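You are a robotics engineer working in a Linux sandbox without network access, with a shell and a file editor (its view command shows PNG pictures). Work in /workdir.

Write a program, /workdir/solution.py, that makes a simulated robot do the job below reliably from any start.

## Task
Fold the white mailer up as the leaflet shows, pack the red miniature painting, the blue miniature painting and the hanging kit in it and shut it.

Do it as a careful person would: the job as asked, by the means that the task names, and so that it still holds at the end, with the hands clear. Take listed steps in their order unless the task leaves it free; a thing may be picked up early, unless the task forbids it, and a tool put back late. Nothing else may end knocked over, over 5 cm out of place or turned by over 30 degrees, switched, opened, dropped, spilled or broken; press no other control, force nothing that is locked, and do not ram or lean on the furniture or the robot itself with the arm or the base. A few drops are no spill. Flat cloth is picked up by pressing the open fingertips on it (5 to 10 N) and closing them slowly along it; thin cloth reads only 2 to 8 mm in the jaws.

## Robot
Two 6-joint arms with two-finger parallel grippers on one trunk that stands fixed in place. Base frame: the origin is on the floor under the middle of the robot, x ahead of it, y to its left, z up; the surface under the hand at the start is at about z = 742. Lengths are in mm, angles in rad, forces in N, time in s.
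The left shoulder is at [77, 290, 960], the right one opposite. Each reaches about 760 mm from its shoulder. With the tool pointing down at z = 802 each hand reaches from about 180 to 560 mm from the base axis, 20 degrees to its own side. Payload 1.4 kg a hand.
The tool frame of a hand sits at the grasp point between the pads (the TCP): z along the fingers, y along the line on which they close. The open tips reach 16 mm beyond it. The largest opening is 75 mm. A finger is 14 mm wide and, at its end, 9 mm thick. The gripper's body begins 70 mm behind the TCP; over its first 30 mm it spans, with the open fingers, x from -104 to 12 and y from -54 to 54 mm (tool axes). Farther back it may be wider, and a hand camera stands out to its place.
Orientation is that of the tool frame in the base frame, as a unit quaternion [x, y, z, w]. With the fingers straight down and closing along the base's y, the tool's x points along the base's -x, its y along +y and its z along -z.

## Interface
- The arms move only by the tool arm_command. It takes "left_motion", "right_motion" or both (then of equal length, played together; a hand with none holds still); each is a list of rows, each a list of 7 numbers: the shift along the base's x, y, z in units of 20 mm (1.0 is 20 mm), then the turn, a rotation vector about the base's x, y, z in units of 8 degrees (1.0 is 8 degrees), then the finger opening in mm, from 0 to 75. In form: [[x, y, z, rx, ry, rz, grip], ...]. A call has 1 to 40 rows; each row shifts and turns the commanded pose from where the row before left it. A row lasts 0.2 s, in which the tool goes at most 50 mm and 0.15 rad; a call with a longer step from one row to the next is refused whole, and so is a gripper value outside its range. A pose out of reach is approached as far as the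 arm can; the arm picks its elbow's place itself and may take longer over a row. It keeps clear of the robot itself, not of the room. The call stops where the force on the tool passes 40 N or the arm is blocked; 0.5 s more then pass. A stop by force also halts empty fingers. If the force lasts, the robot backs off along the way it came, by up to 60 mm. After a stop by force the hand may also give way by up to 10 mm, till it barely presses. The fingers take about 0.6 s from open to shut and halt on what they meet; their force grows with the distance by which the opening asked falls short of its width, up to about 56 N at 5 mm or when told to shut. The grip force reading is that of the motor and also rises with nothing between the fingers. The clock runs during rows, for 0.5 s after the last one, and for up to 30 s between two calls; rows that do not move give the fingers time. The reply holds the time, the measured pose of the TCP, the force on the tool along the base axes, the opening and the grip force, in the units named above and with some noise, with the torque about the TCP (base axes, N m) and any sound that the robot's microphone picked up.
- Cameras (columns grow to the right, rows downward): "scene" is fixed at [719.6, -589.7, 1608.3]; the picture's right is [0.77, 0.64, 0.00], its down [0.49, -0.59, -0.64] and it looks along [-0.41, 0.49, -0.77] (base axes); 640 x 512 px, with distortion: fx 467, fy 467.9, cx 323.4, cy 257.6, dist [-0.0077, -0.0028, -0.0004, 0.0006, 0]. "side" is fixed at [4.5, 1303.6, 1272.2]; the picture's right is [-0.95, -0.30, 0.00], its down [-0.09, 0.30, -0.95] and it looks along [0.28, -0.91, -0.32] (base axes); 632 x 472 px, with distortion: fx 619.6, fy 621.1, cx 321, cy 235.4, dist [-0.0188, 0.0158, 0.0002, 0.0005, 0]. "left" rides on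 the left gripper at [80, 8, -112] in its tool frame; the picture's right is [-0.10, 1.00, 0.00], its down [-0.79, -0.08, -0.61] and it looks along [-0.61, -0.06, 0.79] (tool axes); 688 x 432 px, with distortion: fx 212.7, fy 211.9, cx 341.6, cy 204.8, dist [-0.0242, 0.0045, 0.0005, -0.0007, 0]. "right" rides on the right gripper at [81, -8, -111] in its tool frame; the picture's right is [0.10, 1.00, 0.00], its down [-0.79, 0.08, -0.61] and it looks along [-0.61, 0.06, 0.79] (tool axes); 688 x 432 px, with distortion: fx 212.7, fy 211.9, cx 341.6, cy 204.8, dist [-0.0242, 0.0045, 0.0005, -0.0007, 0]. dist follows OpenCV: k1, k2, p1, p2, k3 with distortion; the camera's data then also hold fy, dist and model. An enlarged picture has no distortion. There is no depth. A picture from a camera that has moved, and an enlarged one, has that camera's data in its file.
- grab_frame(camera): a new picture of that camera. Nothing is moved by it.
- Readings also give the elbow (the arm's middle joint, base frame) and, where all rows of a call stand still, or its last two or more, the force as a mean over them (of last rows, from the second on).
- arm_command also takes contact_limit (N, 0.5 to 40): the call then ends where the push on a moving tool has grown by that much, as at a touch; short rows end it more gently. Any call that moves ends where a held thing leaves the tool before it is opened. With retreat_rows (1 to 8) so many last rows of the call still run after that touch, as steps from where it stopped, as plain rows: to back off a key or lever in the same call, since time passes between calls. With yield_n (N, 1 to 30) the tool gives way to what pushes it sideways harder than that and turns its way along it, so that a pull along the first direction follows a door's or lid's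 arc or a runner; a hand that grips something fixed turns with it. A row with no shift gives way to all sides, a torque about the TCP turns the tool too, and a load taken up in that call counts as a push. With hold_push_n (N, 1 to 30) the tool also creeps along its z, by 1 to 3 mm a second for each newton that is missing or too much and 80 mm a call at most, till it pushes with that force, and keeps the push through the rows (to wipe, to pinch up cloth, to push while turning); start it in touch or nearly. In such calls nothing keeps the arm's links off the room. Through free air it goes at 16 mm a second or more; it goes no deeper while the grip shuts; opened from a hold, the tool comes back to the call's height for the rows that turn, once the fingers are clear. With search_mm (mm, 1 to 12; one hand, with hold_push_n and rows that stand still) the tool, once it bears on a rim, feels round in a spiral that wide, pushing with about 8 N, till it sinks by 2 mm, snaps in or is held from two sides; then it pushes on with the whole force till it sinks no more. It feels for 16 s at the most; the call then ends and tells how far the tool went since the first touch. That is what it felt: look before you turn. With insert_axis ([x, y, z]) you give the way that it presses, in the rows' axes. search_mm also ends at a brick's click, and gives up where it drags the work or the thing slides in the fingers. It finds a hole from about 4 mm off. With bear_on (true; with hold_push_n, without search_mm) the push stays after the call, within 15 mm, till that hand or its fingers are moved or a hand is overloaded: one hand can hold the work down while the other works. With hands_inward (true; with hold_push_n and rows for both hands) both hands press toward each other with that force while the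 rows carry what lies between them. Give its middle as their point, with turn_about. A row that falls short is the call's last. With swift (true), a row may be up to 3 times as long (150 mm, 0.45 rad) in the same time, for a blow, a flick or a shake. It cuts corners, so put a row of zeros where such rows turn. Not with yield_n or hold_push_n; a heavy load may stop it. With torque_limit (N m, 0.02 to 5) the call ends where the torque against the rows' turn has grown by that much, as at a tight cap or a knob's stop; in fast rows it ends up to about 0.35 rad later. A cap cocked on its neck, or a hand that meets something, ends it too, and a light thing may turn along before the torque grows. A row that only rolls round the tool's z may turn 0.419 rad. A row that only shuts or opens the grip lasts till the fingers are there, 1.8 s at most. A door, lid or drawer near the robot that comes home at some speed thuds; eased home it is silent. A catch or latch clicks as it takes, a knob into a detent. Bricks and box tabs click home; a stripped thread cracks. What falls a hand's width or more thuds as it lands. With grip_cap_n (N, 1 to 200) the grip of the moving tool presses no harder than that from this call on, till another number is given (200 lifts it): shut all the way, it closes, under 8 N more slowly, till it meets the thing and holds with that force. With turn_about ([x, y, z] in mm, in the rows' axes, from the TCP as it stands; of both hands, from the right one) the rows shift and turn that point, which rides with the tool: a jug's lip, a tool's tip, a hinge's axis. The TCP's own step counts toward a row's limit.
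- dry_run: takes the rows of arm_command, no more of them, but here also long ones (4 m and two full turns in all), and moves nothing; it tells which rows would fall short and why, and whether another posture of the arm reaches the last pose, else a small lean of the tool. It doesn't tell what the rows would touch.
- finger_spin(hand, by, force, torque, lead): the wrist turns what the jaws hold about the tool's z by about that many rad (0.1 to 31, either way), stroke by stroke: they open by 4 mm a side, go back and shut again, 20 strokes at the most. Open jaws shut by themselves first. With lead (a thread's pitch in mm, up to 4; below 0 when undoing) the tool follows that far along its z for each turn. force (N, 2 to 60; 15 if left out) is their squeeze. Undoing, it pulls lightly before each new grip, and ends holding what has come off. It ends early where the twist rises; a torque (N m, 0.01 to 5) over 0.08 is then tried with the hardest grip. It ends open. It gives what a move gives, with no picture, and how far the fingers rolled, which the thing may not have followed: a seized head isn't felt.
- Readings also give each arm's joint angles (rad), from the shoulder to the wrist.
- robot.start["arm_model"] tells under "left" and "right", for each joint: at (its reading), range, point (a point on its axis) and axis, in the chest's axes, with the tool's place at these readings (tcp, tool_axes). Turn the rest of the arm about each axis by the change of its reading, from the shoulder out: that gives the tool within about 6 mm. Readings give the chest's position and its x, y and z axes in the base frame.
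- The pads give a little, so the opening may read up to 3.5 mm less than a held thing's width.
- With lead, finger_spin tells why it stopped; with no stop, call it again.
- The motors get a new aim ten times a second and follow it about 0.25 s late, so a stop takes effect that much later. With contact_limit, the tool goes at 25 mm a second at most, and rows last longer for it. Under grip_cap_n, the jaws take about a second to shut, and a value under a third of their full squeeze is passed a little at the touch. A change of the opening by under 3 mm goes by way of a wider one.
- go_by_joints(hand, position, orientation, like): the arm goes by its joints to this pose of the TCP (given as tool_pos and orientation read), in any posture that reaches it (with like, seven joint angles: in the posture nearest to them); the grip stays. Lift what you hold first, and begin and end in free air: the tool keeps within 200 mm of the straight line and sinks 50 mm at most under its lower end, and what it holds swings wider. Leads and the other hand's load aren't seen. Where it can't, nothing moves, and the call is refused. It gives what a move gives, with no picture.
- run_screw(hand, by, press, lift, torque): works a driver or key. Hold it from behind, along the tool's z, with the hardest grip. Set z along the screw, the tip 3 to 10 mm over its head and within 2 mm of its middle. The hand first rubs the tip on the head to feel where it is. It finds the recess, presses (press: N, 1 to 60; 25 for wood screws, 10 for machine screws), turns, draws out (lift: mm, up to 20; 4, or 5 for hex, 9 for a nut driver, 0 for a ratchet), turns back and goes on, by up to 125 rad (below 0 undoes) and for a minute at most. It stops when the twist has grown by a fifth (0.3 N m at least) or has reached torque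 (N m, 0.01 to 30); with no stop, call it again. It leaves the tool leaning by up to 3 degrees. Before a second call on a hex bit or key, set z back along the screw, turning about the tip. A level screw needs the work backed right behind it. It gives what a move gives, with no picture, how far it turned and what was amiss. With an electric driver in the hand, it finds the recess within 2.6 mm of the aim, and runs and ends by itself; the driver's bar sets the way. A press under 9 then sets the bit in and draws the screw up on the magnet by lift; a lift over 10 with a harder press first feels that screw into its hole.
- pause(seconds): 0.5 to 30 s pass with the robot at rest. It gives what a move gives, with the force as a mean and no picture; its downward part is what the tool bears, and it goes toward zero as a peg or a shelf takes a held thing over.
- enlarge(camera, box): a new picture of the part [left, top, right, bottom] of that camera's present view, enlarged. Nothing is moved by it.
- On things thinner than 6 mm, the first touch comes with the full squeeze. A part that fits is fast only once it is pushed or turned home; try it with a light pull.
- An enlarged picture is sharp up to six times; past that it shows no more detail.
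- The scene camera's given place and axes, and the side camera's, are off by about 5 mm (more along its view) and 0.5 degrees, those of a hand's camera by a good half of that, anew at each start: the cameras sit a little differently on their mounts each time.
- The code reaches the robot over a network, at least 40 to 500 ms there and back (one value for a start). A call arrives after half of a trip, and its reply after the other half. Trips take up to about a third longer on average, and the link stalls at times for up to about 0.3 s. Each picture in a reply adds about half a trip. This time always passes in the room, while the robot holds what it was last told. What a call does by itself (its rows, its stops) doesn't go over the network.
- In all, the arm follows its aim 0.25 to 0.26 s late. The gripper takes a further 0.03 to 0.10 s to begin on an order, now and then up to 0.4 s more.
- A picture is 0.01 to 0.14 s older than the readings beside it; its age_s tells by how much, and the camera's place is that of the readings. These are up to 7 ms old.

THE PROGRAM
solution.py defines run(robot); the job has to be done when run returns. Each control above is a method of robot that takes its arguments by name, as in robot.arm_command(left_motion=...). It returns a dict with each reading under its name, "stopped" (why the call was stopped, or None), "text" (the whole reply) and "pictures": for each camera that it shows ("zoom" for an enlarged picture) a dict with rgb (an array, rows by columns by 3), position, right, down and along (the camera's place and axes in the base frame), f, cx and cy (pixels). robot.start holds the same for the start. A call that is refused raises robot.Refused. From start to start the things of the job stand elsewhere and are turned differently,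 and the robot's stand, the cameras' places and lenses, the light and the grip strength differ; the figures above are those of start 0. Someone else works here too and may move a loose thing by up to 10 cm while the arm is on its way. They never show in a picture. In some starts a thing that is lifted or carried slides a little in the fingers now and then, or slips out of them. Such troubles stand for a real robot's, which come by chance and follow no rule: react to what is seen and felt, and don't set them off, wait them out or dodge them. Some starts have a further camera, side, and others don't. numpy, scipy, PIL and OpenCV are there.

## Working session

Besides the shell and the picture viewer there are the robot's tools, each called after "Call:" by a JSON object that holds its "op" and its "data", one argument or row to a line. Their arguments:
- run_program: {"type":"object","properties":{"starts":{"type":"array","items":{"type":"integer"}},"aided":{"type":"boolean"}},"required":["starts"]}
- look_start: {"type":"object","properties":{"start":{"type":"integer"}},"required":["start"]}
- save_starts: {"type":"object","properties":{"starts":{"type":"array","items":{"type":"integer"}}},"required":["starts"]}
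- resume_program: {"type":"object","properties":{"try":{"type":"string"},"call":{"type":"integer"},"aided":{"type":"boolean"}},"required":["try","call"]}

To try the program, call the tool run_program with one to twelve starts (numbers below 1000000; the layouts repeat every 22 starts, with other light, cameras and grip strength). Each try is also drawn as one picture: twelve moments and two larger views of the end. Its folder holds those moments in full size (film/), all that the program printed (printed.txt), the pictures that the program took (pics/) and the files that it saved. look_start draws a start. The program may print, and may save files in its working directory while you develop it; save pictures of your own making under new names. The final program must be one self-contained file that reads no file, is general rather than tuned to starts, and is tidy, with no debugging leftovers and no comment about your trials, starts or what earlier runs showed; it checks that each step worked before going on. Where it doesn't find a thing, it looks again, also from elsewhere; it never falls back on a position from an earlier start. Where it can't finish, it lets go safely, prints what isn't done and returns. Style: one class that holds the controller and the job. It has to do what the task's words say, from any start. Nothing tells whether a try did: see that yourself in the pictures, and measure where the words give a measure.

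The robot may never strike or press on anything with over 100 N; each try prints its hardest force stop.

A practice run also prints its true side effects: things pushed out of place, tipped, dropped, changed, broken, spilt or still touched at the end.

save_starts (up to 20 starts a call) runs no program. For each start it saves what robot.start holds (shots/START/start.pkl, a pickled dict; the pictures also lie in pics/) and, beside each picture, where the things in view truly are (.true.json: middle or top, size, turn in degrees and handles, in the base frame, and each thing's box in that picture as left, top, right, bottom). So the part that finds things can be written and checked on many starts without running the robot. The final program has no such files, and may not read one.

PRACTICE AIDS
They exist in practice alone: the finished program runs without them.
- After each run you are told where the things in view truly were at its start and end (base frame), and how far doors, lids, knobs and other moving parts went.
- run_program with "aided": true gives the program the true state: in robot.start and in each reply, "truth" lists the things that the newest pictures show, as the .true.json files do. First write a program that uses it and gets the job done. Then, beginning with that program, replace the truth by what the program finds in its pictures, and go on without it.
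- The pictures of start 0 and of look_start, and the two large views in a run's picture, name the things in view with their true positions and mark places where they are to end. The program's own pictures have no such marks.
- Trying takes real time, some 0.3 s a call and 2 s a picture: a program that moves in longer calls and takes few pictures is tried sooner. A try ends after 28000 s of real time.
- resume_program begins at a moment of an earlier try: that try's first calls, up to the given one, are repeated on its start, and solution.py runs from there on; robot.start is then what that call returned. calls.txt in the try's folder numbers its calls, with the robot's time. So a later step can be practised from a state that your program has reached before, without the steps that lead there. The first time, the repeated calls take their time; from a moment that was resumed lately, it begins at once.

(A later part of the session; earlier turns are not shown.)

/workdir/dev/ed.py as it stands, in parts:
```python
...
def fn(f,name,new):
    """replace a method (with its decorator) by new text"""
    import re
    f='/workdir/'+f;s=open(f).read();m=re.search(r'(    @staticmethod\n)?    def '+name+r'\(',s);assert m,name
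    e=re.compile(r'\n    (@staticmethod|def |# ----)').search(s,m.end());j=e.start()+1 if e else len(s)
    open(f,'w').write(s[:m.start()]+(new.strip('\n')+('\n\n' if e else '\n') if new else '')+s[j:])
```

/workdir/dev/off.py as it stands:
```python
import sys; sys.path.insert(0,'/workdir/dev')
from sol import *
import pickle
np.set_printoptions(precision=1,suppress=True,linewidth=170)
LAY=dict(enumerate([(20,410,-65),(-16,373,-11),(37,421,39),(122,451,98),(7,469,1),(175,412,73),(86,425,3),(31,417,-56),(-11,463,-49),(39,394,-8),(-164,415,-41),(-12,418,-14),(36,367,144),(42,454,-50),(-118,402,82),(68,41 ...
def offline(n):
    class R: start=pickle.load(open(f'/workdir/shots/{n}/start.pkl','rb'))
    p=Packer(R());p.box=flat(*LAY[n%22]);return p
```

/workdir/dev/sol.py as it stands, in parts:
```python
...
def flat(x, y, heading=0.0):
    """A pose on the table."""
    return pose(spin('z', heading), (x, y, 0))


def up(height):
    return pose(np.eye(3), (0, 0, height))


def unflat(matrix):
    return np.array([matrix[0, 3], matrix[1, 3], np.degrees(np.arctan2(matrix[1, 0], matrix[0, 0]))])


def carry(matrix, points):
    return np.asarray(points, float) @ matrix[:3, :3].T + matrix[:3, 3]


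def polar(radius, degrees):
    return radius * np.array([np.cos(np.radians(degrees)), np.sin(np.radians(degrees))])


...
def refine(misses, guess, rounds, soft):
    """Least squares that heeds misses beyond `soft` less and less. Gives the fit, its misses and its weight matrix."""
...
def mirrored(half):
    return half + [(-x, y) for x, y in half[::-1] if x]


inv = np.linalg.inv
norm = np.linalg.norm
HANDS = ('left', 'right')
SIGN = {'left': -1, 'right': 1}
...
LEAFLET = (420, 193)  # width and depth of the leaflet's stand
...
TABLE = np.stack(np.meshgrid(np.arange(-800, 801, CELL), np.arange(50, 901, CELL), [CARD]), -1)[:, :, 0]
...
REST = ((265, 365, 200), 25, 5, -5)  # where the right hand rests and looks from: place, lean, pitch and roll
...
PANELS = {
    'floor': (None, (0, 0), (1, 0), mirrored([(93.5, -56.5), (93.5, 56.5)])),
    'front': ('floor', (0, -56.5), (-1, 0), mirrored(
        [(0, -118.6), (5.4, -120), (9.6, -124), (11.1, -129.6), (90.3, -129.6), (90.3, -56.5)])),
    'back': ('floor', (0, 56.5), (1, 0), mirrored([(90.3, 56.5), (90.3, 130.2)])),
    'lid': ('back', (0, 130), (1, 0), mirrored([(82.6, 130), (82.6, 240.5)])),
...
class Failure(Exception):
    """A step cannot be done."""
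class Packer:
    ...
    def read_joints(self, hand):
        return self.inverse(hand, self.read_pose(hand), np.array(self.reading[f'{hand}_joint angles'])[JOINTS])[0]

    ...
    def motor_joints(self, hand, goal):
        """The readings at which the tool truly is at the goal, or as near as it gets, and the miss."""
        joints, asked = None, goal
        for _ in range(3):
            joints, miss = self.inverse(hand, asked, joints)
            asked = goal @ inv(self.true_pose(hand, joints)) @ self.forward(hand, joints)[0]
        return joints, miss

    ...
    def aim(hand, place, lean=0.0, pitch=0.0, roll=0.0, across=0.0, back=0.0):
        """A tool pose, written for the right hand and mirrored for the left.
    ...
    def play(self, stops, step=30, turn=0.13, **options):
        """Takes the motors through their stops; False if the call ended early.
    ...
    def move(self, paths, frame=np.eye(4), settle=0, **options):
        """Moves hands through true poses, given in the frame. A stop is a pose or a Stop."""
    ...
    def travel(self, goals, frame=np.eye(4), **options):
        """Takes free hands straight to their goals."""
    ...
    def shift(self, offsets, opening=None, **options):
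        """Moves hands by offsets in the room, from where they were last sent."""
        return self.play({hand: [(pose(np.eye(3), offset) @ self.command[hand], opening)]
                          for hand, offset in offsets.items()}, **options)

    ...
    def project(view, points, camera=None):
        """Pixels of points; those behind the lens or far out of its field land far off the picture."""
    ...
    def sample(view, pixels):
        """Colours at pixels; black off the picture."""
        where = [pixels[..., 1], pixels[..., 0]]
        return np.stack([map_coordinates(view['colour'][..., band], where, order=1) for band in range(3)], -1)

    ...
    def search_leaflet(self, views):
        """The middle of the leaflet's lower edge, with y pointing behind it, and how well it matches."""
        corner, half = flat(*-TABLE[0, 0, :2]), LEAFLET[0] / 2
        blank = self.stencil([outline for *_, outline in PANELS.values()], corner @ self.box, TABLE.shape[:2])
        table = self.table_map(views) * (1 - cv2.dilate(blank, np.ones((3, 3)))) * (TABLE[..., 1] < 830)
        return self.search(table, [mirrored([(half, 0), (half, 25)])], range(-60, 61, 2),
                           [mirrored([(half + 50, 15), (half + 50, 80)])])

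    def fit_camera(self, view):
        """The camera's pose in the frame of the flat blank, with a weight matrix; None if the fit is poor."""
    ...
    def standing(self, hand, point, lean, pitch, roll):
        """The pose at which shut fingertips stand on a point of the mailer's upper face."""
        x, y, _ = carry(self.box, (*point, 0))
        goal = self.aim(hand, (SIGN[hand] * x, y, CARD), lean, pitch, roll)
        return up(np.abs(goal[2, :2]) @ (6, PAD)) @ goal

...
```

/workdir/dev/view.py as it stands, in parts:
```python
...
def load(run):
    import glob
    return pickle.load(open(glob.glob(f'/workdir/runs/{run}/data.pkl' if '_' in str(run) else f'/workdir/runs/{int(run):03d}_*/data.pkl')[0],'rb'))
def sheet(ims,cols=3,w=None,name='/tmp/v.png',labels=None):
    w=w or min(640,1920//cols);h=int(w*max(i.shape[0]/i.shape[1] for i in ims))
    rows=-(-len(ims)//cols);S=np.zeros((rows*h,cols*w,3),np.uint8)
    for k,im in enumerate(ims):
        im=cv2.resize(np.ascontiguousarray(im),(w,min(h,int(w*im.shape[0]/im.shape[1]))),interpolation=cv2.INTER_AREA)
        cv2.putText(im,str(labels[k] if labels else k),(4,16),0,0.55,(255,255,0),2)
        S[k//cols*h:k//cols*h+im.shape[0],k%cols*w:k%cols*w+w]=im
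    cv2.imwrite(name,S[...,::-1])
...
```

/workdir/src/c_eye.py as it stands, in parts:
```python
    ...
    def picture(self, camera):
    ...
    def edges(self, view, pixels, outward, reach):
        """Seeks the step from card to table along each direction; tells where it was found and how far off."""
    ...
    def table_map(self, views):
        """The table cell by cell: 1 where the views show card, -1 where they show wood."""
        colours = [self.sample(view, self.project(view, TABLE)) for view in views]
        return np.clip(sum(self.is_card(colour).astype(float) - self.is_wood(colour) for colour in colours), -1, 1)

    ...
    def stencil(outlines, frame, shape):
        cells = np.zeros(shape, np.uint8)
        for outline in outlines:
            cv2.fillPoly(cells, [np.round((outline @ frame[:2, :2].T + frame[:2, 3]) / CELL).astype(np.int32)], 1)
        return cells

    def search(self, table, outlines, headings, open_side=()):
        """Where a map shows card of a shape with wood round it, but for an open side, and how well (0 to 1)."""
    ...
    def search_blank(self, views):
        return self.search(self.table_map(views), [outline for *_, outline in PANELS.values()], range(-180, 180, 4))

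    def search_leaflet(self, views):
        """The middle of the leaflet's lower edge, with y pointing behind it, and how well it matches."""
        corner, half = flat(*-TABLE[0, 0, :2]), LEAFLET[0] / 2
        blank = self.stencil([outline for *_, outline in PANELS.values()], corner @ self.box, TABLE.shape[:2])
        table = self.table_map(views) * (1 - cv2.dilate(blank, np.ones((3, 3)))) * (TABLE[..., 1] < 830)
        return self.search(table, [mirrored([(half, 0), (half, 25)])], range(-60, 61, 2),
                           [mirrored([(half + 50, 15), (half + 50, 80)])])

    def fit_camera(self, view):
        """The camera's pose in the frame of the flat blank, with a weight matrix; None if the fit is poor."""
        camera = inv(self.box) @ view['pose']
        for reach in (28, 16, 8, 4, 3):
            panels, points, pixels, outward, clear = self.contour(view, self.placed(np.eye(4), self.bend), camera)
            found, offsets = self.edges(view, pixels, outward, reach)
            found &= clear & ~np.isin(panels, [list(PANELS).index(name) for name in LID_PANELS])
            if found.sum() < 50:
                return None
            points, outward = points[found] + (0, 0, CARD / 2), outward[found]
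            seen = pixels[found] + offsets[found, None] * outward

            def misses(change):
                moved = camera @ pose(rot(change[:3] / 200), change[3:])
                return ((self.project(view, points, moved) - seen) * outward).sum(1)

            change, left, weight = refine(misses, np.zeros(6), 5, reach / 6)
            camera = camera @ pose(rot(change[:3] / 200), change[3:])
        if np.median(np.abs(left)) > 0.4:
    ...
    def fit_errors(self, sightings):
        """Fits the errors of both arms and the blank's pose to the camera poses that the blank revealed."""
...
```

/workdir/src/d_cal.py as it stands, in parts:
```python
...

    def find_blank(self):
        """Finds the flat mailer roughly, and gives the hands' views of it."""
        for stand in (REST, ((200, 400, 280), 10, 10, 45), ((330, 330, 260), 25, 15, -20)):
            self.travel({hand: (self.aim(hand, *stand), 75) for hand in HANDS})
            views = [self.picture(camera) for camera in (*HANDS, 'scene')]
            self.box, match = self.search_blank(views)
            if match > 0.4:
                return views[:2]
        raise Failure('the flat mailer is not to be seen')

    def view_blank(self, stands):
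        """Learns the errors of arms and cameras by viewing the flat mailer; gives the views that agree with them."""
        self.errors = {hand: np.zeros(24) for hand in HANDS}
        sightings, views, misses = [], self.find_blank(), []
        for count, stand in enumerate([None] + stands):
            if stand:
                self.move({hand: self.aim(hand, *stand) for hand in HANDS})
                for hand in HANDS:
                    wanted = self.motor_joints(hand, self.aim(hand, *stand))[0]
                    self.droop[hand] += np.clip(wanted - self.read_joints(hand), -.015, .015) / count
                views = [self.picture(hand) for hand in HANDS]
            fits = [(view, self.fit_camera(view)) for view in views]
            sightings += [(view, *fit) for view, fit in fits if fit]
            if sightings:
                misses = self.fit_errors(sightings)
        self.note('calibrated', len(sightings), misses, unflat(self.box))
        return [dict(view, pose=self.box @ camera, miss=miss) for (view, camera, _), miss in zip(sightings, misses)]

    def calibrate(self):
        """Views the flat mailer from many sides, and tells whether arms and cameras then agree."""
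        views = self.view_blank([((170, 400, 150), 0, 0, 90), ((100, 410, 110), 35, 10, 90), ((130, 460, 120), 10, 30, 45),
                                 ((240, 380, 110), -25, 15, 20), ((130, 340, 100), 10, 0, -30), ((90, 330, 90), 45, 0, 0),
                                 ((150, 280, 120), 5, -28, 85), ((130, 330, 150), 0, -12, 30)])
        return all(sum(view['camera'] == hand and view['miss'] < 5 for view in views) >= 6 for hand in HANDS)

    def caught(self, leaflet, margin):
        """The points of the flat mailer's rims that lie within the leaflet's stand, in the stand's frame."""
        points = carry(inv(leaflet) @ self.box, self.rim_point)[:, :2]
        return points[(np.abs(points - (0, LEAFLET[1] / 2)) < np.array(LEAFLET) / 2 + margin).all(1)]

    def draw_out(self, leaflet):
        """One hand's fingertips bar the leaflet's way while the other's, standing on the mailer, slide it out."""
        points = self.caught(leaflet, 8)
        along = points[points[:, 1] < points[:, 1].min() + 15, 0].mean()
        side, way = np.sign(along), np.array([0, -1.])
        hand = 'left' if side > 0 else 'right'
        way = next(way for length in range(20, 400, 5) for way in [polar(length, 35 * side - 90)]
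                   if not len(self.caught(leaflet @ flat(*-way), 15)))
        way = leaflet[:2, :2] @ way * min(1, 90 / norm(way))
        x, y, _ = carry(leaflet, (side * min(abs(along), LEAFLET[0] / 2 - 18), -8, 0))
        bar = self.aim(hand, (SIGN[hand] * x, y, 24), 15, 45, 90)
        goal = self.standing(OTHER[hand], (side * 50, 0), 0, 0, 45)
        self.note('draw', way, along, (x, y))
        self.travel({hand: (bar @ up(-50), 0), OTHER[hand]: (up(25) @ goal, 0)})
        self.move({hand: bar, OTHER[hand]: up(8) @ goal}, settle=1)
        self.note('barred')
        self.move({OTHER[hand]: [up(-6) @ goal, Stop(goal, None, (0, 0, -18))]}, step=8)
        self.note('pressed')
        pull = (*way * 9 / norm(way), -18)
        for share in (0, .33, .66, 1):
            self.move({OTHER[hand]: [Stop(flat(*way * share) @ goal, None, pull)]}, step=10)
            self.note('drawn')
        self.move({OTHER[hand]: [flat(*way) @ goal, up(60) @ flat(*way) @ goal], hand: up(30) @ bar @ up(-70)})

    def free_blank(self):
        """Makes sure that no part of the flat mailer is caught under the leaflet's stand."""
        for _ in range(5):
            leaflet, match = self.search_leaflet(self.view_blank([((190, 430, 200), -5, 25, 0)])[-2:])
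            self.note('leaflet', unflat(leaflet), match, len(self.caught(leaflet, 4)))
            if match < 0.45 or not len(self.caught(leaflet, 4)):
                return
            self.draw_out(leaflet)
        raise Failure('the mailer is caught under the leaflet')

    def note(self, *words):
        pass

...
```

```bash
cd /workdir; cat runs/091_start4/log.txt runs/091_start18/log.txt | cut -c1-230
```

```text
   calibrated 4 [1.7 3.1 1.8 7.9] [  1.3 466.2   2.9]
   leaflet [-320.  635.    2.] 0.76 16
        9.4 true box [  8. 477.   5.] {}
   draw [ 39.1 -51.9] 166.87 (np.float64(-152.95657822707534), np.float64(632.8284084724545))
   !! 12 stopped in row 1 (right hand): the force on the tool passed its limit at 40 N (the readings are from after the stop); the commanded pose is now the measured one []
[20] barred l:[-145.9  174.1   20.8] l17 p44 F[0.1 0.2 0.1] w0.0 r:[47.2  5.8 22.3] l0 p2 F[-2.   2.7  1.8] w0.0
      true leaflet [-285.6  636.9    5. ] 0
       barred 19.5 true box [ 12. 486.   8.] {'L': 1.2}
   !! 13 stopped in row 7 (right hand): the force on the tool passed its limit at 40 N (the readings are from after the stop); the commanded pose is now the measured one []
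[22] pressed l:[-145.8  173.9   20.5] l17 p44 F[-0.3  0.2 -0.6] w0.0 r:[45.  11.4 23.6] l1 p3 F[-1.6  2.6 -0.3] w0.0
      true leaflet [-282.3  637.7    4. ] 0
       pressed 21.6 true box [ 15. 484.   7.] {'L': 1.3}
   !! 14 stopped in row 12 (right hand): the force on the tool passed its limit at 40 N (the readings are from after the stop); the commanded pose is now the measured one []
[25] drawn l:[-145.8  173.8   20.5] l17 p44 F[-1.  -0.1  0.6] w0.0 r:[49.4  2.2 22.3] l0 p1 F[-1.   0.8 -0.1] w0.0
      true leaflet [-271.3  637.7    4. ] 0
       drawn 24.6 true box [ 21. 479.   6.] {'L': 1.3}
   !! 15 stopped in row 3 (right hand): the force on the tool passed its limit at 40 N (the readings are from after the stop); the commanded pose is now the measured one []
[26] drawn l:[-145.8  173.8   20.4] l17 p44 F[-0.6  0.4  0.3] w0.0 r:[51.5 -1.1 22.6] l0 p0 F[-0.8  1.4 -0.4] w0.0
      true leaflet [-270.3  637.7    4. ] 0
       drawn 25.9 true box [ 22. 479.   6.] {'L': 1.2}
   !! 16 stopped in row 4 (right hand): the force on the tool passed its limit at 40 N (the readings are from after the stop); the commanded pose is now the measured one []
[27] drawn l:[-145.6  173.9   20.6] l17 p44 F[0.  0.1 0.5] w0.0 r:[ 57.2 -11.5  21.3] l-0 p-0 F[0.3 0.3 0. ] w0.0
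      true leaflet [-269.3  637.7    4. ] 0
       drawn 27.4 true box [ 23. 479.   6.] {'L': 1.2}
   !! 17 stopped in row 5 (right hand): the force on the tool passed its limit at 40 N (the readings are from after the stop); the commanded pose is now the measured one []
[29] drawn l:[-145.6  173.8   20.5] l17 p44 F[-0.3  0.5  0.5] w0.0 r:[ 63.9 -23.   20.2] l-0 p-1 F[-0.7  0.3 -0.9] w0.0
      true leaflet [-267.9  637.6    3. ] 0
       drawn 29.1 true box [ 24. 479.   6.] {'L': 1.2}
   calibrated 4 [0.9 0.9 1.1 0.8] [ 20.  468.    6.3]
   leaflet [-340.  615.    4.] 0.76 11
        42.0 true box [ 18. 468.   5.] {'L': 1.2}
   draw [ 34.6 -42.7] 197.63 (np.float64(-147.90965056016074), np.float64(620.4127305567935))
[50] barred l:[-150.7  169.8   21. ] l21 p43 F[-0.8 -3.   0.6] w0.0 r:[49.   1.1 11.6] l0 p0 F[-0.5  4.3  1. ] w0.0
      true leaflet [-274.6  615.9    5. ] 0
       barred 50.5 true box [ 17. 464.   6.] {}
[53] pressed l:[-150.6  169.9   21.2] l21 p43 F[-1.3 -2.   0.6] w0.0 r:[45.8 10.   7.6] l1 p2 F[-1.4  1.6 15.8] w0.0
      true leaflet [-273.6  616.9    5. ] 0
       pressed 53.3 true box [ 18. 466.   6.] {}
   !! 32 stopped in row 2 (right hand): the force on the tool passed its limit at 40 N (the readings are from after the stop); the commanded pose is now the measured one []
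[54] drawn l:[-150.2  170.1   22. ] l21 p43 F[ 0.9  0.  -0.8] w0.0 r:[44.5 10.8 14.1] l1 p2 F[-1.6  5.  -0.2] w0.0
      true leaflet [-273.6  616.9    5. ] 0
       drawn 54.3 true box [ 17. 467.   6.] {'L': 0.9}
   !! 33 stopped in row 5 (right hand): the force on the tool passed its limit at 40 N (the readings are from after the stop); the commanded pose is now the measured one []
[56] drawn l:[-149.9  169.9   21.8] l21 p43 F[-0.6  0.5  0.4] w0.0 r:[47.2  4.5 12.1] l1 p2 F[-0.8  1.1 -0.2] w0.0
      true leaflet [-271.6  614.9    5. ] 0
       drawn 56.0 true box [ 18. 464.   6.] {}
   !! 34 stopped in row 7 (right hand): the force on the tool passed its limit at 40 N (the readings are from after the stop); the commanded pose is now the measured one []
[58] drawn l:[-149.9  169.9   21.7] l21 p43 F[-0.4  0.3 -0.2] w0.0 r:[ 57.7 -17.2  12.1] l-0 p-0 F[-0.   0.9 -0.1] w0.0
      true leaflet [-268.6  612.9    5. ] 0
       drawn 58.1 true box [ 19. 460.   5.] {}
   !! 35 stopped in row 2 (right hand): the force on the tool passed its limit at 40 N (the readings are from after the stop); the commanded pose is now the measured one []
[59] drawn l:[-149.8  169.8   21.7] l21 p43 F[ 0.5 -0.6  0.3] w0.0 r:[ 58.6 -19.4  11.3] l-0 p-1 F[-0.8 -0.4 -0.3] w0.0
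      true leaflet [-269.6  611.9    5. ] 0
       drawn 59.2 true box [ 18. 459.   5.] {}
   calibrated 4 [0.6 1.4 1.1 1.5] [ 16.9 443.4   1.3]
   leaflet [-345.  610.    2.] 0.74 7
        72.1 true box [ -1. 449.   3.] {}
   draw [ 15. -20.] 214.52 (np.float64(-152.83776523871362), np.float64(608.7055767507275))
[81] barred l:[-165.   168.    21.5] l16 p44 F[ 0.3 -2.3 -0.5] w0.0 r:[45.7  9.1 34. ] l1 p2 F[-0.8  2.5 16.1] w0.1
      true leaflet [-292.6  592.9    5. ] 0
       barred 80.9 true box [ -2. 446.   6.] {'L': 3.7}
[83] pressed l:[-165.1  167.9   21.2] l16 p44 F[-0.7 -1.7  0.6] w0.0 r:[43.6 10.2 31.4] l1 p3 F[ 0.5  1.4 26.1] w0.1
      true leaflet [-291.6  597.9    5. ] 0
       pressed 83.2 true box [ -3. 449.   6.] {'L': 3.9}
   !! 50 stopped in row 8 (right hand): the force on the tool passed its limit at 40 N (the readings are from after the stop); the commanded pose is now the measured one []
[86] drawn l:[-164.7  168.1   21.9] l16 p44 F[ 0.   1.2 -0.8] w0.0 r:[44.1 15.8 38.3] l1 p4 F[-2.2  1.7  1.5] w0.1
      true leaflet [-291.3  600.7    4. ] 0
       drawn 86.1 true box [ -3. 449.   5.] {'L': 4.4}
   !! 51 stopped in row 3 (right hand): the force on the tool passed its limit at 40 N (the readings are from after the stop); the commanded pose is now the measured one []
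[87] drawn l:[-164.5  167.9   21.6] l16 p44 F[ 0.7 -0.   0.3] w0.0 r:[43.6 15.3 39.1] l1 p4 F[-0.5  0.9  0.1] w0.1
      true leaflet [-288.6  594.9    5. ] 0
       drawn 87.3 true box [  1. 448.   6.] {'L': 4.0}
   !! 52 stopped in row 3 (right hand): the force on the tool passed its limit at 40 N (the readings are from after the stop); the commanded pose is now the measured one []
[89] drawn l:[-164.2  168.1   21.8] l16 p44 F[ 0.1 -1.3  1.4] w0.0 r:[45.3 11.4 38. ] l1 p3 F[ 0.9 -1.5 -0.2] w0.1
      true leaflet [-287.6  592.9    5. ] 0
       drawn 88.6 true box [  4. 448.   6.] {'L': 3.9}
   !! 53 stopped in row 3 (right hand): the force on the tool passed its limit at 40 N (the readings are from after the stop); the commanded pose is now the measured one []
[90] drawn l:[-164.1  168.3   21.9] l16 p44 F[-0.  -0.4  0.5] w0.0 r:[48.2  7.6 37.9] l1 p3 F[-0.4  0.   0.1] w0.1
      true leaflet [-286.9  591.     6. ] 0
       drawn 89.9 true box [  7. 451.   7.] {'L': 3.7}
   calibrated 4 [ 1.7  1.4  5.8 10.8] [  5.3 434.6  13.8]
   leaflet [-330.  540.   10.] 0.78 23
      true leaflet [-281.9  532.6   12. ] 0
        102.9 true box [ 32. 434.  16.] {'L': 3.7}
   draw [ 56.6 -56.6] 178.4 (np.float64(-152.92341129332658), np.float64(563.0999673457164))
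[111] barred l:[-117.9  169.9   32. ] l30 p42 F[-0.4 -2.3  6.6] w0.0 r:[51.5 -5.7  5.2] l-0 p-1 F[ 3.3 -7.3  0.3] w0.0
      true leaflet [-259.4  549.2   16. ] 0
       barred 111.3 true box [ 63. 476.  21.] {'lbe': 0.9, 'L': 3.2}
   !! 67 stopped in row 5 (right hand): the force on the tool passed its limit at 40 N (the readings are from after the stop); the commanded pose is now the measured one []
[113] pressed l:[-119.4  167.5   28.8] l29 p41 F[ 0.4 -0.7  0.2] w0.0 r:[49.4  4.5  5.8] l0 p1 F[-0.5  1.2  0.6] w0.0
       pressed 113.0 true box [ 67. 481.  22.] {'L': 3.8}
   !! 68 stopped in row 9 (right hand): the force on the tool passed its limit at 40 N (the readings are from after the stop); the commanded pose is now the measured one []
[115] drawn l:[-118.1  167.8   29.6] l29 p41 F[0.7 0.2 0.5] w0.0 r:[53.6 -6.3  4.8] l-1 p-2 F[-0.9  2.7  0.3] w0.0
      true leaflet [-249.4  552.2   16. ] 0
       drawn 115.3 true box [ 73. 480.  21.] {'lfe': 0.9, 'lbe': 0.9, 'L': 3.8}
   !! 69 stopped in row 9 (right hand): the force on the tool passed its limit at 40 N (the readings are from after the stop); the commanded pose is now the measured one []
[118] drawn l:[-115.1  169.3   32.7] l30 p42 F[ 0.3 -0.1 -0.3] w0.0 r:[ 64.5 -29.    4.1] l-1 p-3 F[-1.   1.6  0.4] w0.0
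      true leaflet [-243.7  556.4   14. ] 0
       drawn 117.8 true box [ 80. 479.  20.] {'lfe': 0.9, 'lbe': 0.9, 'L': 3.8}
   !! 70 stopped in row 10 (right hand): the force on the tool passed its limit at 40 N (the readings are from after the stop); the commanded pose is now the measured one []
[120] drawn l:[-110.3  171.5   36.9] l32 p42 F[-1.1 -0.7  0.3] w0.0 r:[ 76.1 -53.1   3.6] l-1 p-4 F[-0.9  1.1  0.7] w0.0
      true leaflet [-233.3  561.    13. ] 0
       drawn 120.4 true box [ 89. 477.  19.] {'lfe': 0.9, 'lbe': 0.9, 'L': 3.6}
   !! 71 stopped in row 11 (right hand): the force on the tool passed its limit at 40 N (the readings are from after the stop); the commanded pose is now the measured one []
[124] drawn l:[-102.5  175.8   45.4] l35 p44 F[-0.7 -0.3 -0.4] w0.0 r:[ 89.7 -77.6   3. ] l0 p-2 F[-0.9  1.7 -0.7] w0.0
      true leaflet [-218.6  566.3   11. ] 0
       drawn 123.6 true box [101. 474.  18.] {'lfe': 1.1, 'lbe': 0.9, 'L': 3.6}
   calibrated 0 [] [180. 530. 120.]
   leaflet [-800.   50.   60.] 0.0 0
      true leaflet [-206.4  515.2   16. ] 0
        135.6 true box [123. 457.  24.] {'lfe': 0.9, 'lbe': 1.0, 'L': 3.6}
      true leaflet [-204.8  508.7   17. ] 0
        135.6 true box [125. 454.  25.] {'lfe': 0.9, 'lbe': 1.0, 'L': 3.6}
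   calibrated 4 [0.5 0.4 0.6 0.8] [-22.9 411.3   7.8]
   leaflet [-425.  615.   -6.] 0.9 0
        9.0 true box [ -9. 413.   5.] {'lw': -1.0}
        9.0 true box [ -9. 413.   5.] {'lw': -1.0}
```

```bash
cd /workdir; cat > /tmp/t.py <<'EOF'
import sys;sys.path.insert(0,'/workdir/dev')
from off import *
from view import load,sheet
ims=[]
for n,idx in ((4,(3,4)),(18,(3,4))):
    p=offline(n);P=load(f'091_start{n}')['pics']
    vs=[]
    for i in idx:
        v=dict(P[i],colour=P[i]['rgb'].astype(np.float32));p.box=P[i]['tb']
        v['pose']=p.box@inv(P[i]['box'])@v['pose']
        cam,_=p.fit_camera(v);v['pose']=p.box@cam;vs.append(v);ims.append(v['rgb'])
    ims.append(np.clip(p.sample(vs[0],p.project(vs[0],TABLE)),0,255).astype(np.uint8)[::-1])
    print(unflat(p.search_leaflet(vs)[0]),unflat(p.search_leaflet(vs[:1])[0]))
sheet(ims,3,640)
EOF
python3 /tmp/t.py
```

```text
[-300.  635.    4.] [-305.  635.    4.]
[-400.  635.   -8.] [-400.  635.   -8.]
```

View /tmp/v.png

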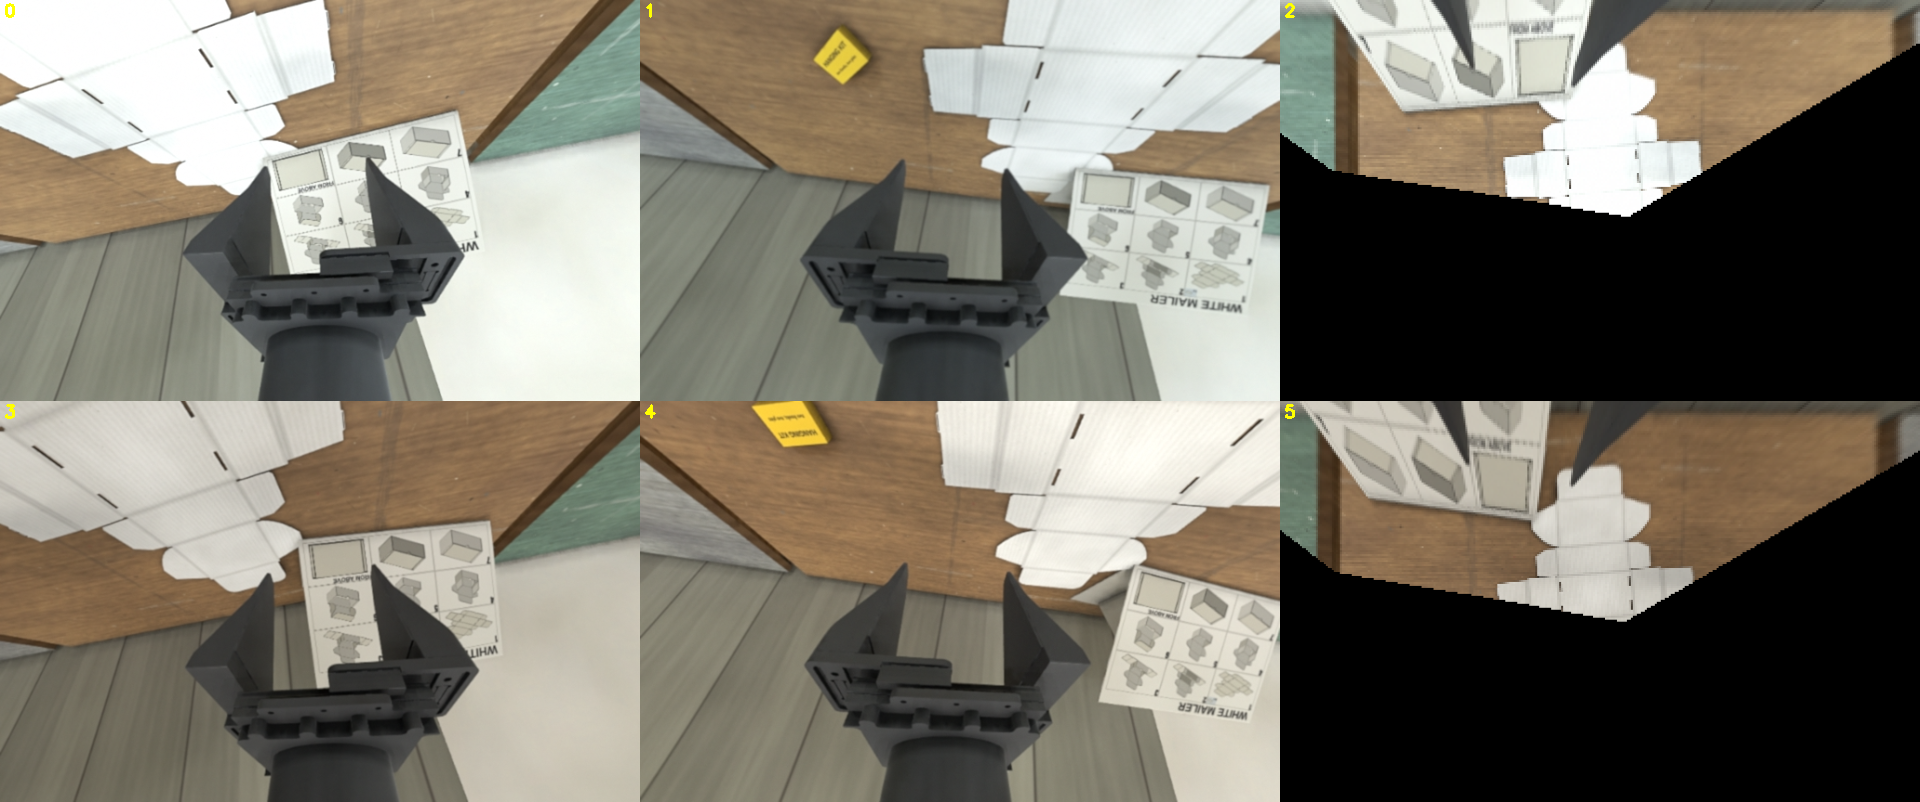

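```bash
cd /workdir; cat > /tmp/e3.py <<'EOF'
import sys;sys.path.insert(0,'/workdir/dev')
from ed import *
fn('src/c_eye.py','search_leaflet','''    def search_leaflet(self, views):
        """The middle of the leaflet's lower edge, with y pointing behind it; None if it is not seen."""
        corner, half = flat(*-TABLE[0, 0, :2]), LEAFLET[0] / 2
        blank = self.stencil([outline for *_, outline in PANELS.values()], corner @ self.box, TABLE.shape[:2])
        table = self.table_map(views) * (1 - cv2.dilate(blank, np.ones((3, 3)))) * (TABLE[..., 1] < 830)
        leaflet, match = self.search(table, [mirrored([(half, 0), (half, 25)])], range(-60, 61, 2),
                                     [mirrored([(half + 50, 15), (half + 50, 80)])])
        if match < 0.45:
            return None
        view = min(views, key=lambda view: norm((view['pose'] - leaflet)[:3, 3]))
        corners = [(-half, 36, 74), (-half, 0, 3), (half, 0, 3), (half, 36, 74)]
        points = np.concatenate([np.linspace(start, end, 30)[2:-2] for start, end in zip(corners, corners[1:])])
        directions = np.repeat(np.diff(corners, axis=0), 26, 0) / 100
        for reach in (20, 8, 3):
            pixels = self.project(view, carry(leaflet, points))
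            tangent = self.project(view, carry(leaflet, points + directions)) - pixels
            outward = np.c_[-tangent[:, 1], tangent[:, 0]] / norm(tangent, axis=1)[:, None]
            found, offsets = self.edges(view, pixels, outward, reach)

            def misses(change):
                moved = self.project(view, carry(leaflet @ flat(*change), points)) - pixels
                return np.r_[((moved * outward).sum(1) - offsets)[found], change / 20]

            leaflet = leaflet @ flat(*refine(misses, np.zeros(3), 5, reach / 5)[0])
        return leaflet
''')
fn('src/d_cal.py','find_blank','''    def find_blank(self):
        """Finds the flat mailer roughly."""
        for stand in (REST, ((200, 400, 280), 10, 10, 45), ((330, 330, 260), 25, 15, -20)):
            self.travel({hand: (self.aim(hand, *stand), 75) for hand in HANDS})
            self.box, match = self.search_blank([self.picture(camera) for camera in (*HANDS, 'scene')])
            if match > 0.4:
                return
        raise Failure('the flat mailer is not to be seen')
''')
fn('src/d_cal.py','view_blank','''    def view_blank(self, stands):
        """Learns the errors of arms and cameras by viewing the flat mailer; gives the views that show it well."""
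        self.errors = {hand: np.zeros(24) for hand in HANDS}
        self.find_blank()
        sightings, misses = [], []
        for count, stand in enumerate(stands):
            self.move({hand: self.aim(hand, *stand) for hand in HANDS})
            for hand in HANDS:
                wanted = self.motor_joints(hand, self.aim(hand, *stand))[0]
                self.droop[hand] += np.clip(wanted - self.read_joints(hand), -.015, .015) / (count + 1)
            fits = [(view, self.fit_camera(view)) for view in [self.picture(hand) for hand in HANDS]]
            sightings += [(view, *fit) for view, fit in fits if fit]
            if sightings:
                misses = self.fit_errors(sightings)
        self.note('calibrated', len(sightings), misses, unflat(self.box))
        return [dict(view, pose=self.box @ camera, miss=miss) for (view, camera, _), miss in zip(sightings, misses)]
''')
fn('src/d_cal.py','calibrate','''    def calibrate(self):
        """Views the flat mailer from many sides, and tells whether arms and cameras then agree."""
        views = self.view_blank([REST, ((170, 400, 150), 0, 0, 90), ((100, 410, 110), 35, 10, 90),
                                 ((130, 460, 120), 10, 30, 45), ((240, 380, 110), -25, 15, 20),
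                                 ((130, 340, 100), 10, 0, -30), ((90, 330, 90), 45, 0, 0),
                                 ((150, 280, 120), 5, -28, 85), ((130, 330, 150), 0, -12, 30)])
        return all(sum(view['camera'] == hand and view['miss'] < 5 for view in views) >= 6 for hand in HANDS)
''')
fn('src/d_cal.py','draw_out','''    def draw_out(self, leaflet):
        """One hand's fingertips bar the leaflet's way while the other's, standing on the mailer, slide it out."""
        points = self.caught(leaflet, 10)
        along = points[points[:, 1] < points[:, 1].min() + 15, 0].mean()
        side = np.sign(along)
        barring, drawing = HANDS[::int(side)]
        ways = (polar(length, 35 * side - 90) for length in itertools.count(30, 5))
        way = leaflet[:2, :2] @ next(way for way in ways if not len(self.caught(leaflet @ flat(*-way), 35)))
        x, y, _ = carry(leaflet, (side * min(abs(along), LEAFLET[0] / 2 - 22), -12, 0))
        bar, goal = self.aim(barring, (SIGN[barring] * x, y, 35), 15, 45, 90), self.standing(drawing, (side * 50, 0), 0, 0, 45)
        self.note('draw', way, along, (x, y))
        self.travel({barring: (bar, 0), drawing: (up(25) @ goal, 0)})
        self.play({drawing: [(self.command[drawing], None)] * 10}, hold_push_n=10, bear_on=True)
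        self.note('pressed')
        self.shift({barring: (0, 0, -55)}, step=5, contact_limit=8)
        self.note('felt')
        self.shift({barring: (0, 0, 12)})
        self.note('barred')
        for _ in range(3):
            self.shift({drawing: (*way / 3, 0)}, step=6, hold_push_n=16, bear_on=True)
            self.note('drawn')
        self.shift({barring: (0, -40, 60), drawing: (0, 0, 70)})
        self.adrift = set(HANDS)
''')
fn('src/d_cal.py','free_blank','''    def free_blank(self):
        """Makes sure that no part of the flat mailer is caught under the leaflet's stand."""
        for _ in range(3):
            views = self.view_blank([((190, 430, 200), -5, 25, 0)])
            leaflet = self.search_leaflet(views) if views else None
            self.note('leaflet', leaflet is not None and (unflat(leaflet), len(self.caught(leaflet, 6))))
            if leaflet is None or not len(self.caught(leaflet, 6)):
                return
            self.draw_out(leaflet)
        raise Failure('the mailer is caught under the leaflet')
''')
EOF
python3 /tmp/e3.py; cd dev; python3 mk.py; sed -i 's/print(unflat(p.search_leaflet(vs)\[0\]).*/L=p.search_leaflet(vs);print(unflat(L),P[idx[0]]["things"].get("leaflet"),carry(inv(p.box)@L,(210,0,0)),len(p.caught(L,6)))/' /tmp/t.py; python3 /tmp/t.py
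```

```text
[-283.9  637.3    4.3] None [-66.9 182.7   0. ] 63
[-369.   628.7   -7.4] None [-134.8  201.     0. ] 7
```

Call:
{"op": "run_program", "data": {
  "starts": [4,18],
  "aided": true
}}

```text
start 4: the program ran to its end; ended at 77 s after 51 calls; force stops 8, the hardest at 40 N; side effects: none; picture: runs/092_start4/film.png
truly, at the start (base frame, mm): white mailer middle [469.0, -7.0, 744.0], turned -89.0 degrees; red miniature painting middle [316.0, 238.0, 750.0], turned -133.0 degrees; white mailer inside top [473.0, -7.0, 745.0], turned -89.0 degrees; blue miniature painting middle [259.0, 93.0, 750.0], turned 147.0 degrees; hanging kit middle [468.0, -373.0, 750.0], turned 128.0 degrees; white mailer left front ear middle [376.0, 106.0, 744.0], turned to 0.5 degrees (shut 90.0, open 0.0); white mailer right front ear middle [379.0, -124.0, 743.0], turned to 0.3 degrees (shut 90.0, open 0.0); white mailer left wall top middle [466.0, 163.0, 744.0], turned to 0.4 degrees (shut 90.0, open 0.0); white mailer left inner wall middle [466.0, 202.0, 744.0], turned to 0.4 degrees (shut 90.0, open 0.0); white mailer left outer wall middle [467.0, 123.0, 744.0], turned to -0.0 degrees (shut 90.0, open 0.0); white mailer front wall middle [376.0, -9.0, 744.0], turned to 0.0 degrees (shut 90.0, open 0.0); white mailer right outer wall middle [471.0, -137.0, 743.0], turned to 0.1 degrees (shut 90.0, open 0.0); white mailer right wall top middle [472.0, -177.0, 743.0], turned to 0.0 degrees (shut 90.0, open 0.0); white mailer right inner wall middle [472.0, -216.0, 743.0], turned to 0.1 degrees (shut 90.0, open 0.0); white mailer left back ear middle [559.0, 109.0, 744.0], turned to 0.2 degrees (shut 90.0, open 0.0); white mailer right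 back ear middle [562.0, -121.0, 744.0], turned to 0.4 degrees (shut 90.0, open 0.0)
truly, at the end (base frame, mm): white mailer middle [457.0, -6.0, 744.0], turned -84.0 degrees; red miniature painting middle [316.0, 238.0, 750.0], turned -133.0 degrees; white mailer inside top [461.0, -6.0, 745.0], turned -84.0 degrees; blue miniature painting middle [259.0, 93.0, 750.0], turned 147.0 degrees; hanging kit middle [468.0, -373.0, 750.0], turned 128.0 degrees; white mailer left lid wing middle [628.0, 123.0, 746.0], turned to 0.2 degrees (shut 90.0, open 0.0); white mailer right outer wall middle [471.0, -135.0, 744.0], turned to -0.1 degrees (shut 90.0, open 0.0); white mailer left back ear middle [535.0, 118.0, 744.0], turned to 0.5 degrees (shut 90.0, open 0.0); white mailer right front ear middle [379.0, -131.0, 744.0], turned to 0.2 degrees (shut 90.0, open 0.0); white mailer lid middle [640.0, 14.0, 746.0], turned to 2.4 degrees (shut 90.0, open 0.0); white mailer front wall middle [365.0, -16.0, 744.0], turned to 0.2 degrees (shut 90.0, open 0.0); white mailer right wall top middle [476.0, -175.0, 744.0], turned to -0.1 degrees (shut 90.0, open 0.0); white mailer right back ear middle [561.0, -111.0, 744.0], turned to 0.2 degrees (shut 90.0, open 0.0); white mailer back wall middle [550.0, 4.0, 744.0], turned to 0.1 degrees (shut 90.0, open 0.0); white mailer right inner wall middle [480.0, -214.0, 744.0], turned to -0.1 degrees (shut 90.0, open 0.0); white mailer tuck flap middle [727.0, 24.0, 750.0], turned to -0.2 degrees (shut 90.0, open 0.0)
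truly, parts that move: white mailer left front ear turns from 90 (shut) to 0 (open) degrees: 0.5 at the start, 0.3 to 0.6 on the way, 0.3 at the end; white mailer right front ear turns from 90 (shut) to 0 (open) degrees: 0.3 at the start, -0.6 to 0.6 on the way, 0.2 at the end; white mailer left wall top turns from 90 (shut) to 0 (open) degrees: 0.4 at the start, 0.4 to 0.5 on the way, 0.4 at the end; white mailer left inner wall turns from 90 (shut) to 0 (open) degrees: 0.4 at the start, 0.4 to 0.4 on the way, 0.4 at the end; white mailer left outer wall turns from 90 (shut) to 0 (open) degrees: -0 at the start, -0 to 0.4 on the way, 0.4 at the end; white mailer front wall turns from 90 (shut) to 0 (open) degrees: 0 at the start, 0 to 0.4 on the way, 0.2 at the end; white mailer right outer wall turns from 90 (shut) to 0 (open) degrees: 0.1 at the start, -0.4 to 0.6 on the way, -0.1 at the end; white mailer right wall top turns from 90 (shut) to 0 (open) degrees: 0 at the start, -0.2 to 0.1 on the way, -0.1 at the end

start 18: the program ran to its end; ended at 75 s after 51 calls; force stops 0; side effects: none; picture: runs/092_start18/film.png
truly, at the start (base frame, mm): white mailer middle [413.0, 9.0, 744.0], turned -85.0 degrees; red miniature painting middle [258.0, 377.0, 750.0], turned 145.0 degrees; white mailer inside top [417.0, 9.0, 745.0], turned -85.0 degrees; blue miniature painting middle [290.0, 258.0, 750.0], turned 162.0 degrees; hanging kit middle [423.0, -422.0, 750.0], turned -80.0 degrees; white mailer right front ear middle [333.0, -114.0, 744.0], turned to 0.4 degrees (shut 90.0, open 0.0); white mailer left inner wall middle [394.0, 217.0, 744.0], turned to 0.0 degrees (shut 90.0, open 0.0); white mailer left wall top middle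 [398.0, 178.0, 744.0], turned to -0.0 degrees (shut 90.0, open 0.0); white mailer front wall middle [321.0, 1.0, 744.0], turned to 0.2 degrees (shut 90.0, open 0.0); white mailer left outer wall middle [402.0, 139.0, 744.0], turned to 0.0 degrees (shut 90.0, open 0.0); white mailer right outer wall middle [425.0, -120.0, 744.0], turned to -0.0 degrees (shut 90.0, open 0.0); white mailer left front ear middle [312.0, 115.0, 744.0], turned to 0.3 degrees (shut 90.0, open 0.0); white mailer right wall top middle [429.0, -160.0, 744.0], turned to 0.0 degrees (shut 90.0, open 0.0); white mailer right inner wall middle [433.0, -199.0, 744.0], turned to 0.1 degrees (shut 90.0, open 0.0); white mailer left back ear middle [494.0, 132.0, 744.0], turned to 0.5 degrees (shut 90.0, open 0.0); white mailer right back ear middle [515.0, -97.0, 744.0], turned to 0.3 degrees (shut 90.0, open 0.0)
truly, at the end (base frame, mm): white mailer middle [430.0, -4.0, 744.0], turned -86.0 degrees; red miniature painting middle [258.0, 377.0, 750.0], turned 145.0 degrees; white mailer inside top [434.0, -4.0, 745.0], turned -86.0 degrees; blue miniature painting middle [290.0, 258.0, 750.0], turned 162.0 degrees; hanging kit middle [423.0, -422.0, 750.0], turned -80.0 degrees; white mailer right front ear middle [347.0, -125.0, 744.0], turned to 0.3 degrees (shut 90.0, open 0.0); white mailer right outer wall middle [439.0, -134.0, 744.0], turned to 0.0 degrees (shut 90.0, open 0.0); white mailer front wall middle [338.0, -10.0, 744.0], turned to 0.1 degrees (shut 90.0, open 0.0); white mailer right wall top middle [442.0, -173.0, 744.0], turned to 0.0 degrees (shut 90.0, open 0.0); white mailer left lid wing middle [606.0, 118.0, 746.0], turned to -0.8 degrees (shut 90.0, open 0.0); white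 mailer left back ear middle [513.0, 117.0, 744.0], turned to 0.5 degrees (shut 90.0, open 0.0); white mailer right inner wall middle [445.0, -213.0, 744.0], turned to 0.1 degrees (shut 90.0, open 0.0); white mailer right back ear middle [530.0, -112.0, 744.0], turned to 0.3 degrees (shut 90.0, open 0.0); white mailer back wall middle [523.0, 3.0, 743.0], turned to -0.0 degrees (shut 90.0, open 0.0); white mailer left wall top middle [418.0, 165.0, 744.0], turned to -0.0 degrees (shut 90.0, open 0.0); white mailer left outer wall middle [421.0, 126.0, 744.0], turned to 0.0 degrees (shut 90.0, open 0.0)
truly, parts that move: white mailer right front ear turns from 90 (shut) to 0 (open) degrees: 0.4 at the start, 0.3 to 0.4 on the way, 0.3 at the end; white mailer left inner wall turns from 90 (shut) to 0 (open) degrees: 0 at the start, 0 to 0 on the way, 0 at the end; white mailer left wall top turns from 90 (shut) to 0 (open) degrees: -0 at the start, -0 to -0 on the way, -0 at the end; white mailer front wall turns from 90 (shut) to 0 (open) degrees: 0.2 at the start, 0.1 to 0.2 on the way, 0.1 at the end; white mailer left outer wall turns from 90 (shut) to 0 (open) degrees: 0 at the start, 0 to 0.1 on the way, 0 at the end; white mailer right outer wall turns from 90 (shut) to 0 (open) degrees: -0 at the start, -0 to 0.1 on the way, 0 at the end; white mailer left front ear turns from 90 (shut) to 0 (open) degrees: 0.3 at the start, 0.3 to 0.3 on the way, 0.3 at the end; white mailer right wall top turns from 90 (shut) to 0 (open) degrees: 0 at the start, 0 to 0 on the way, 0 at the end
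```

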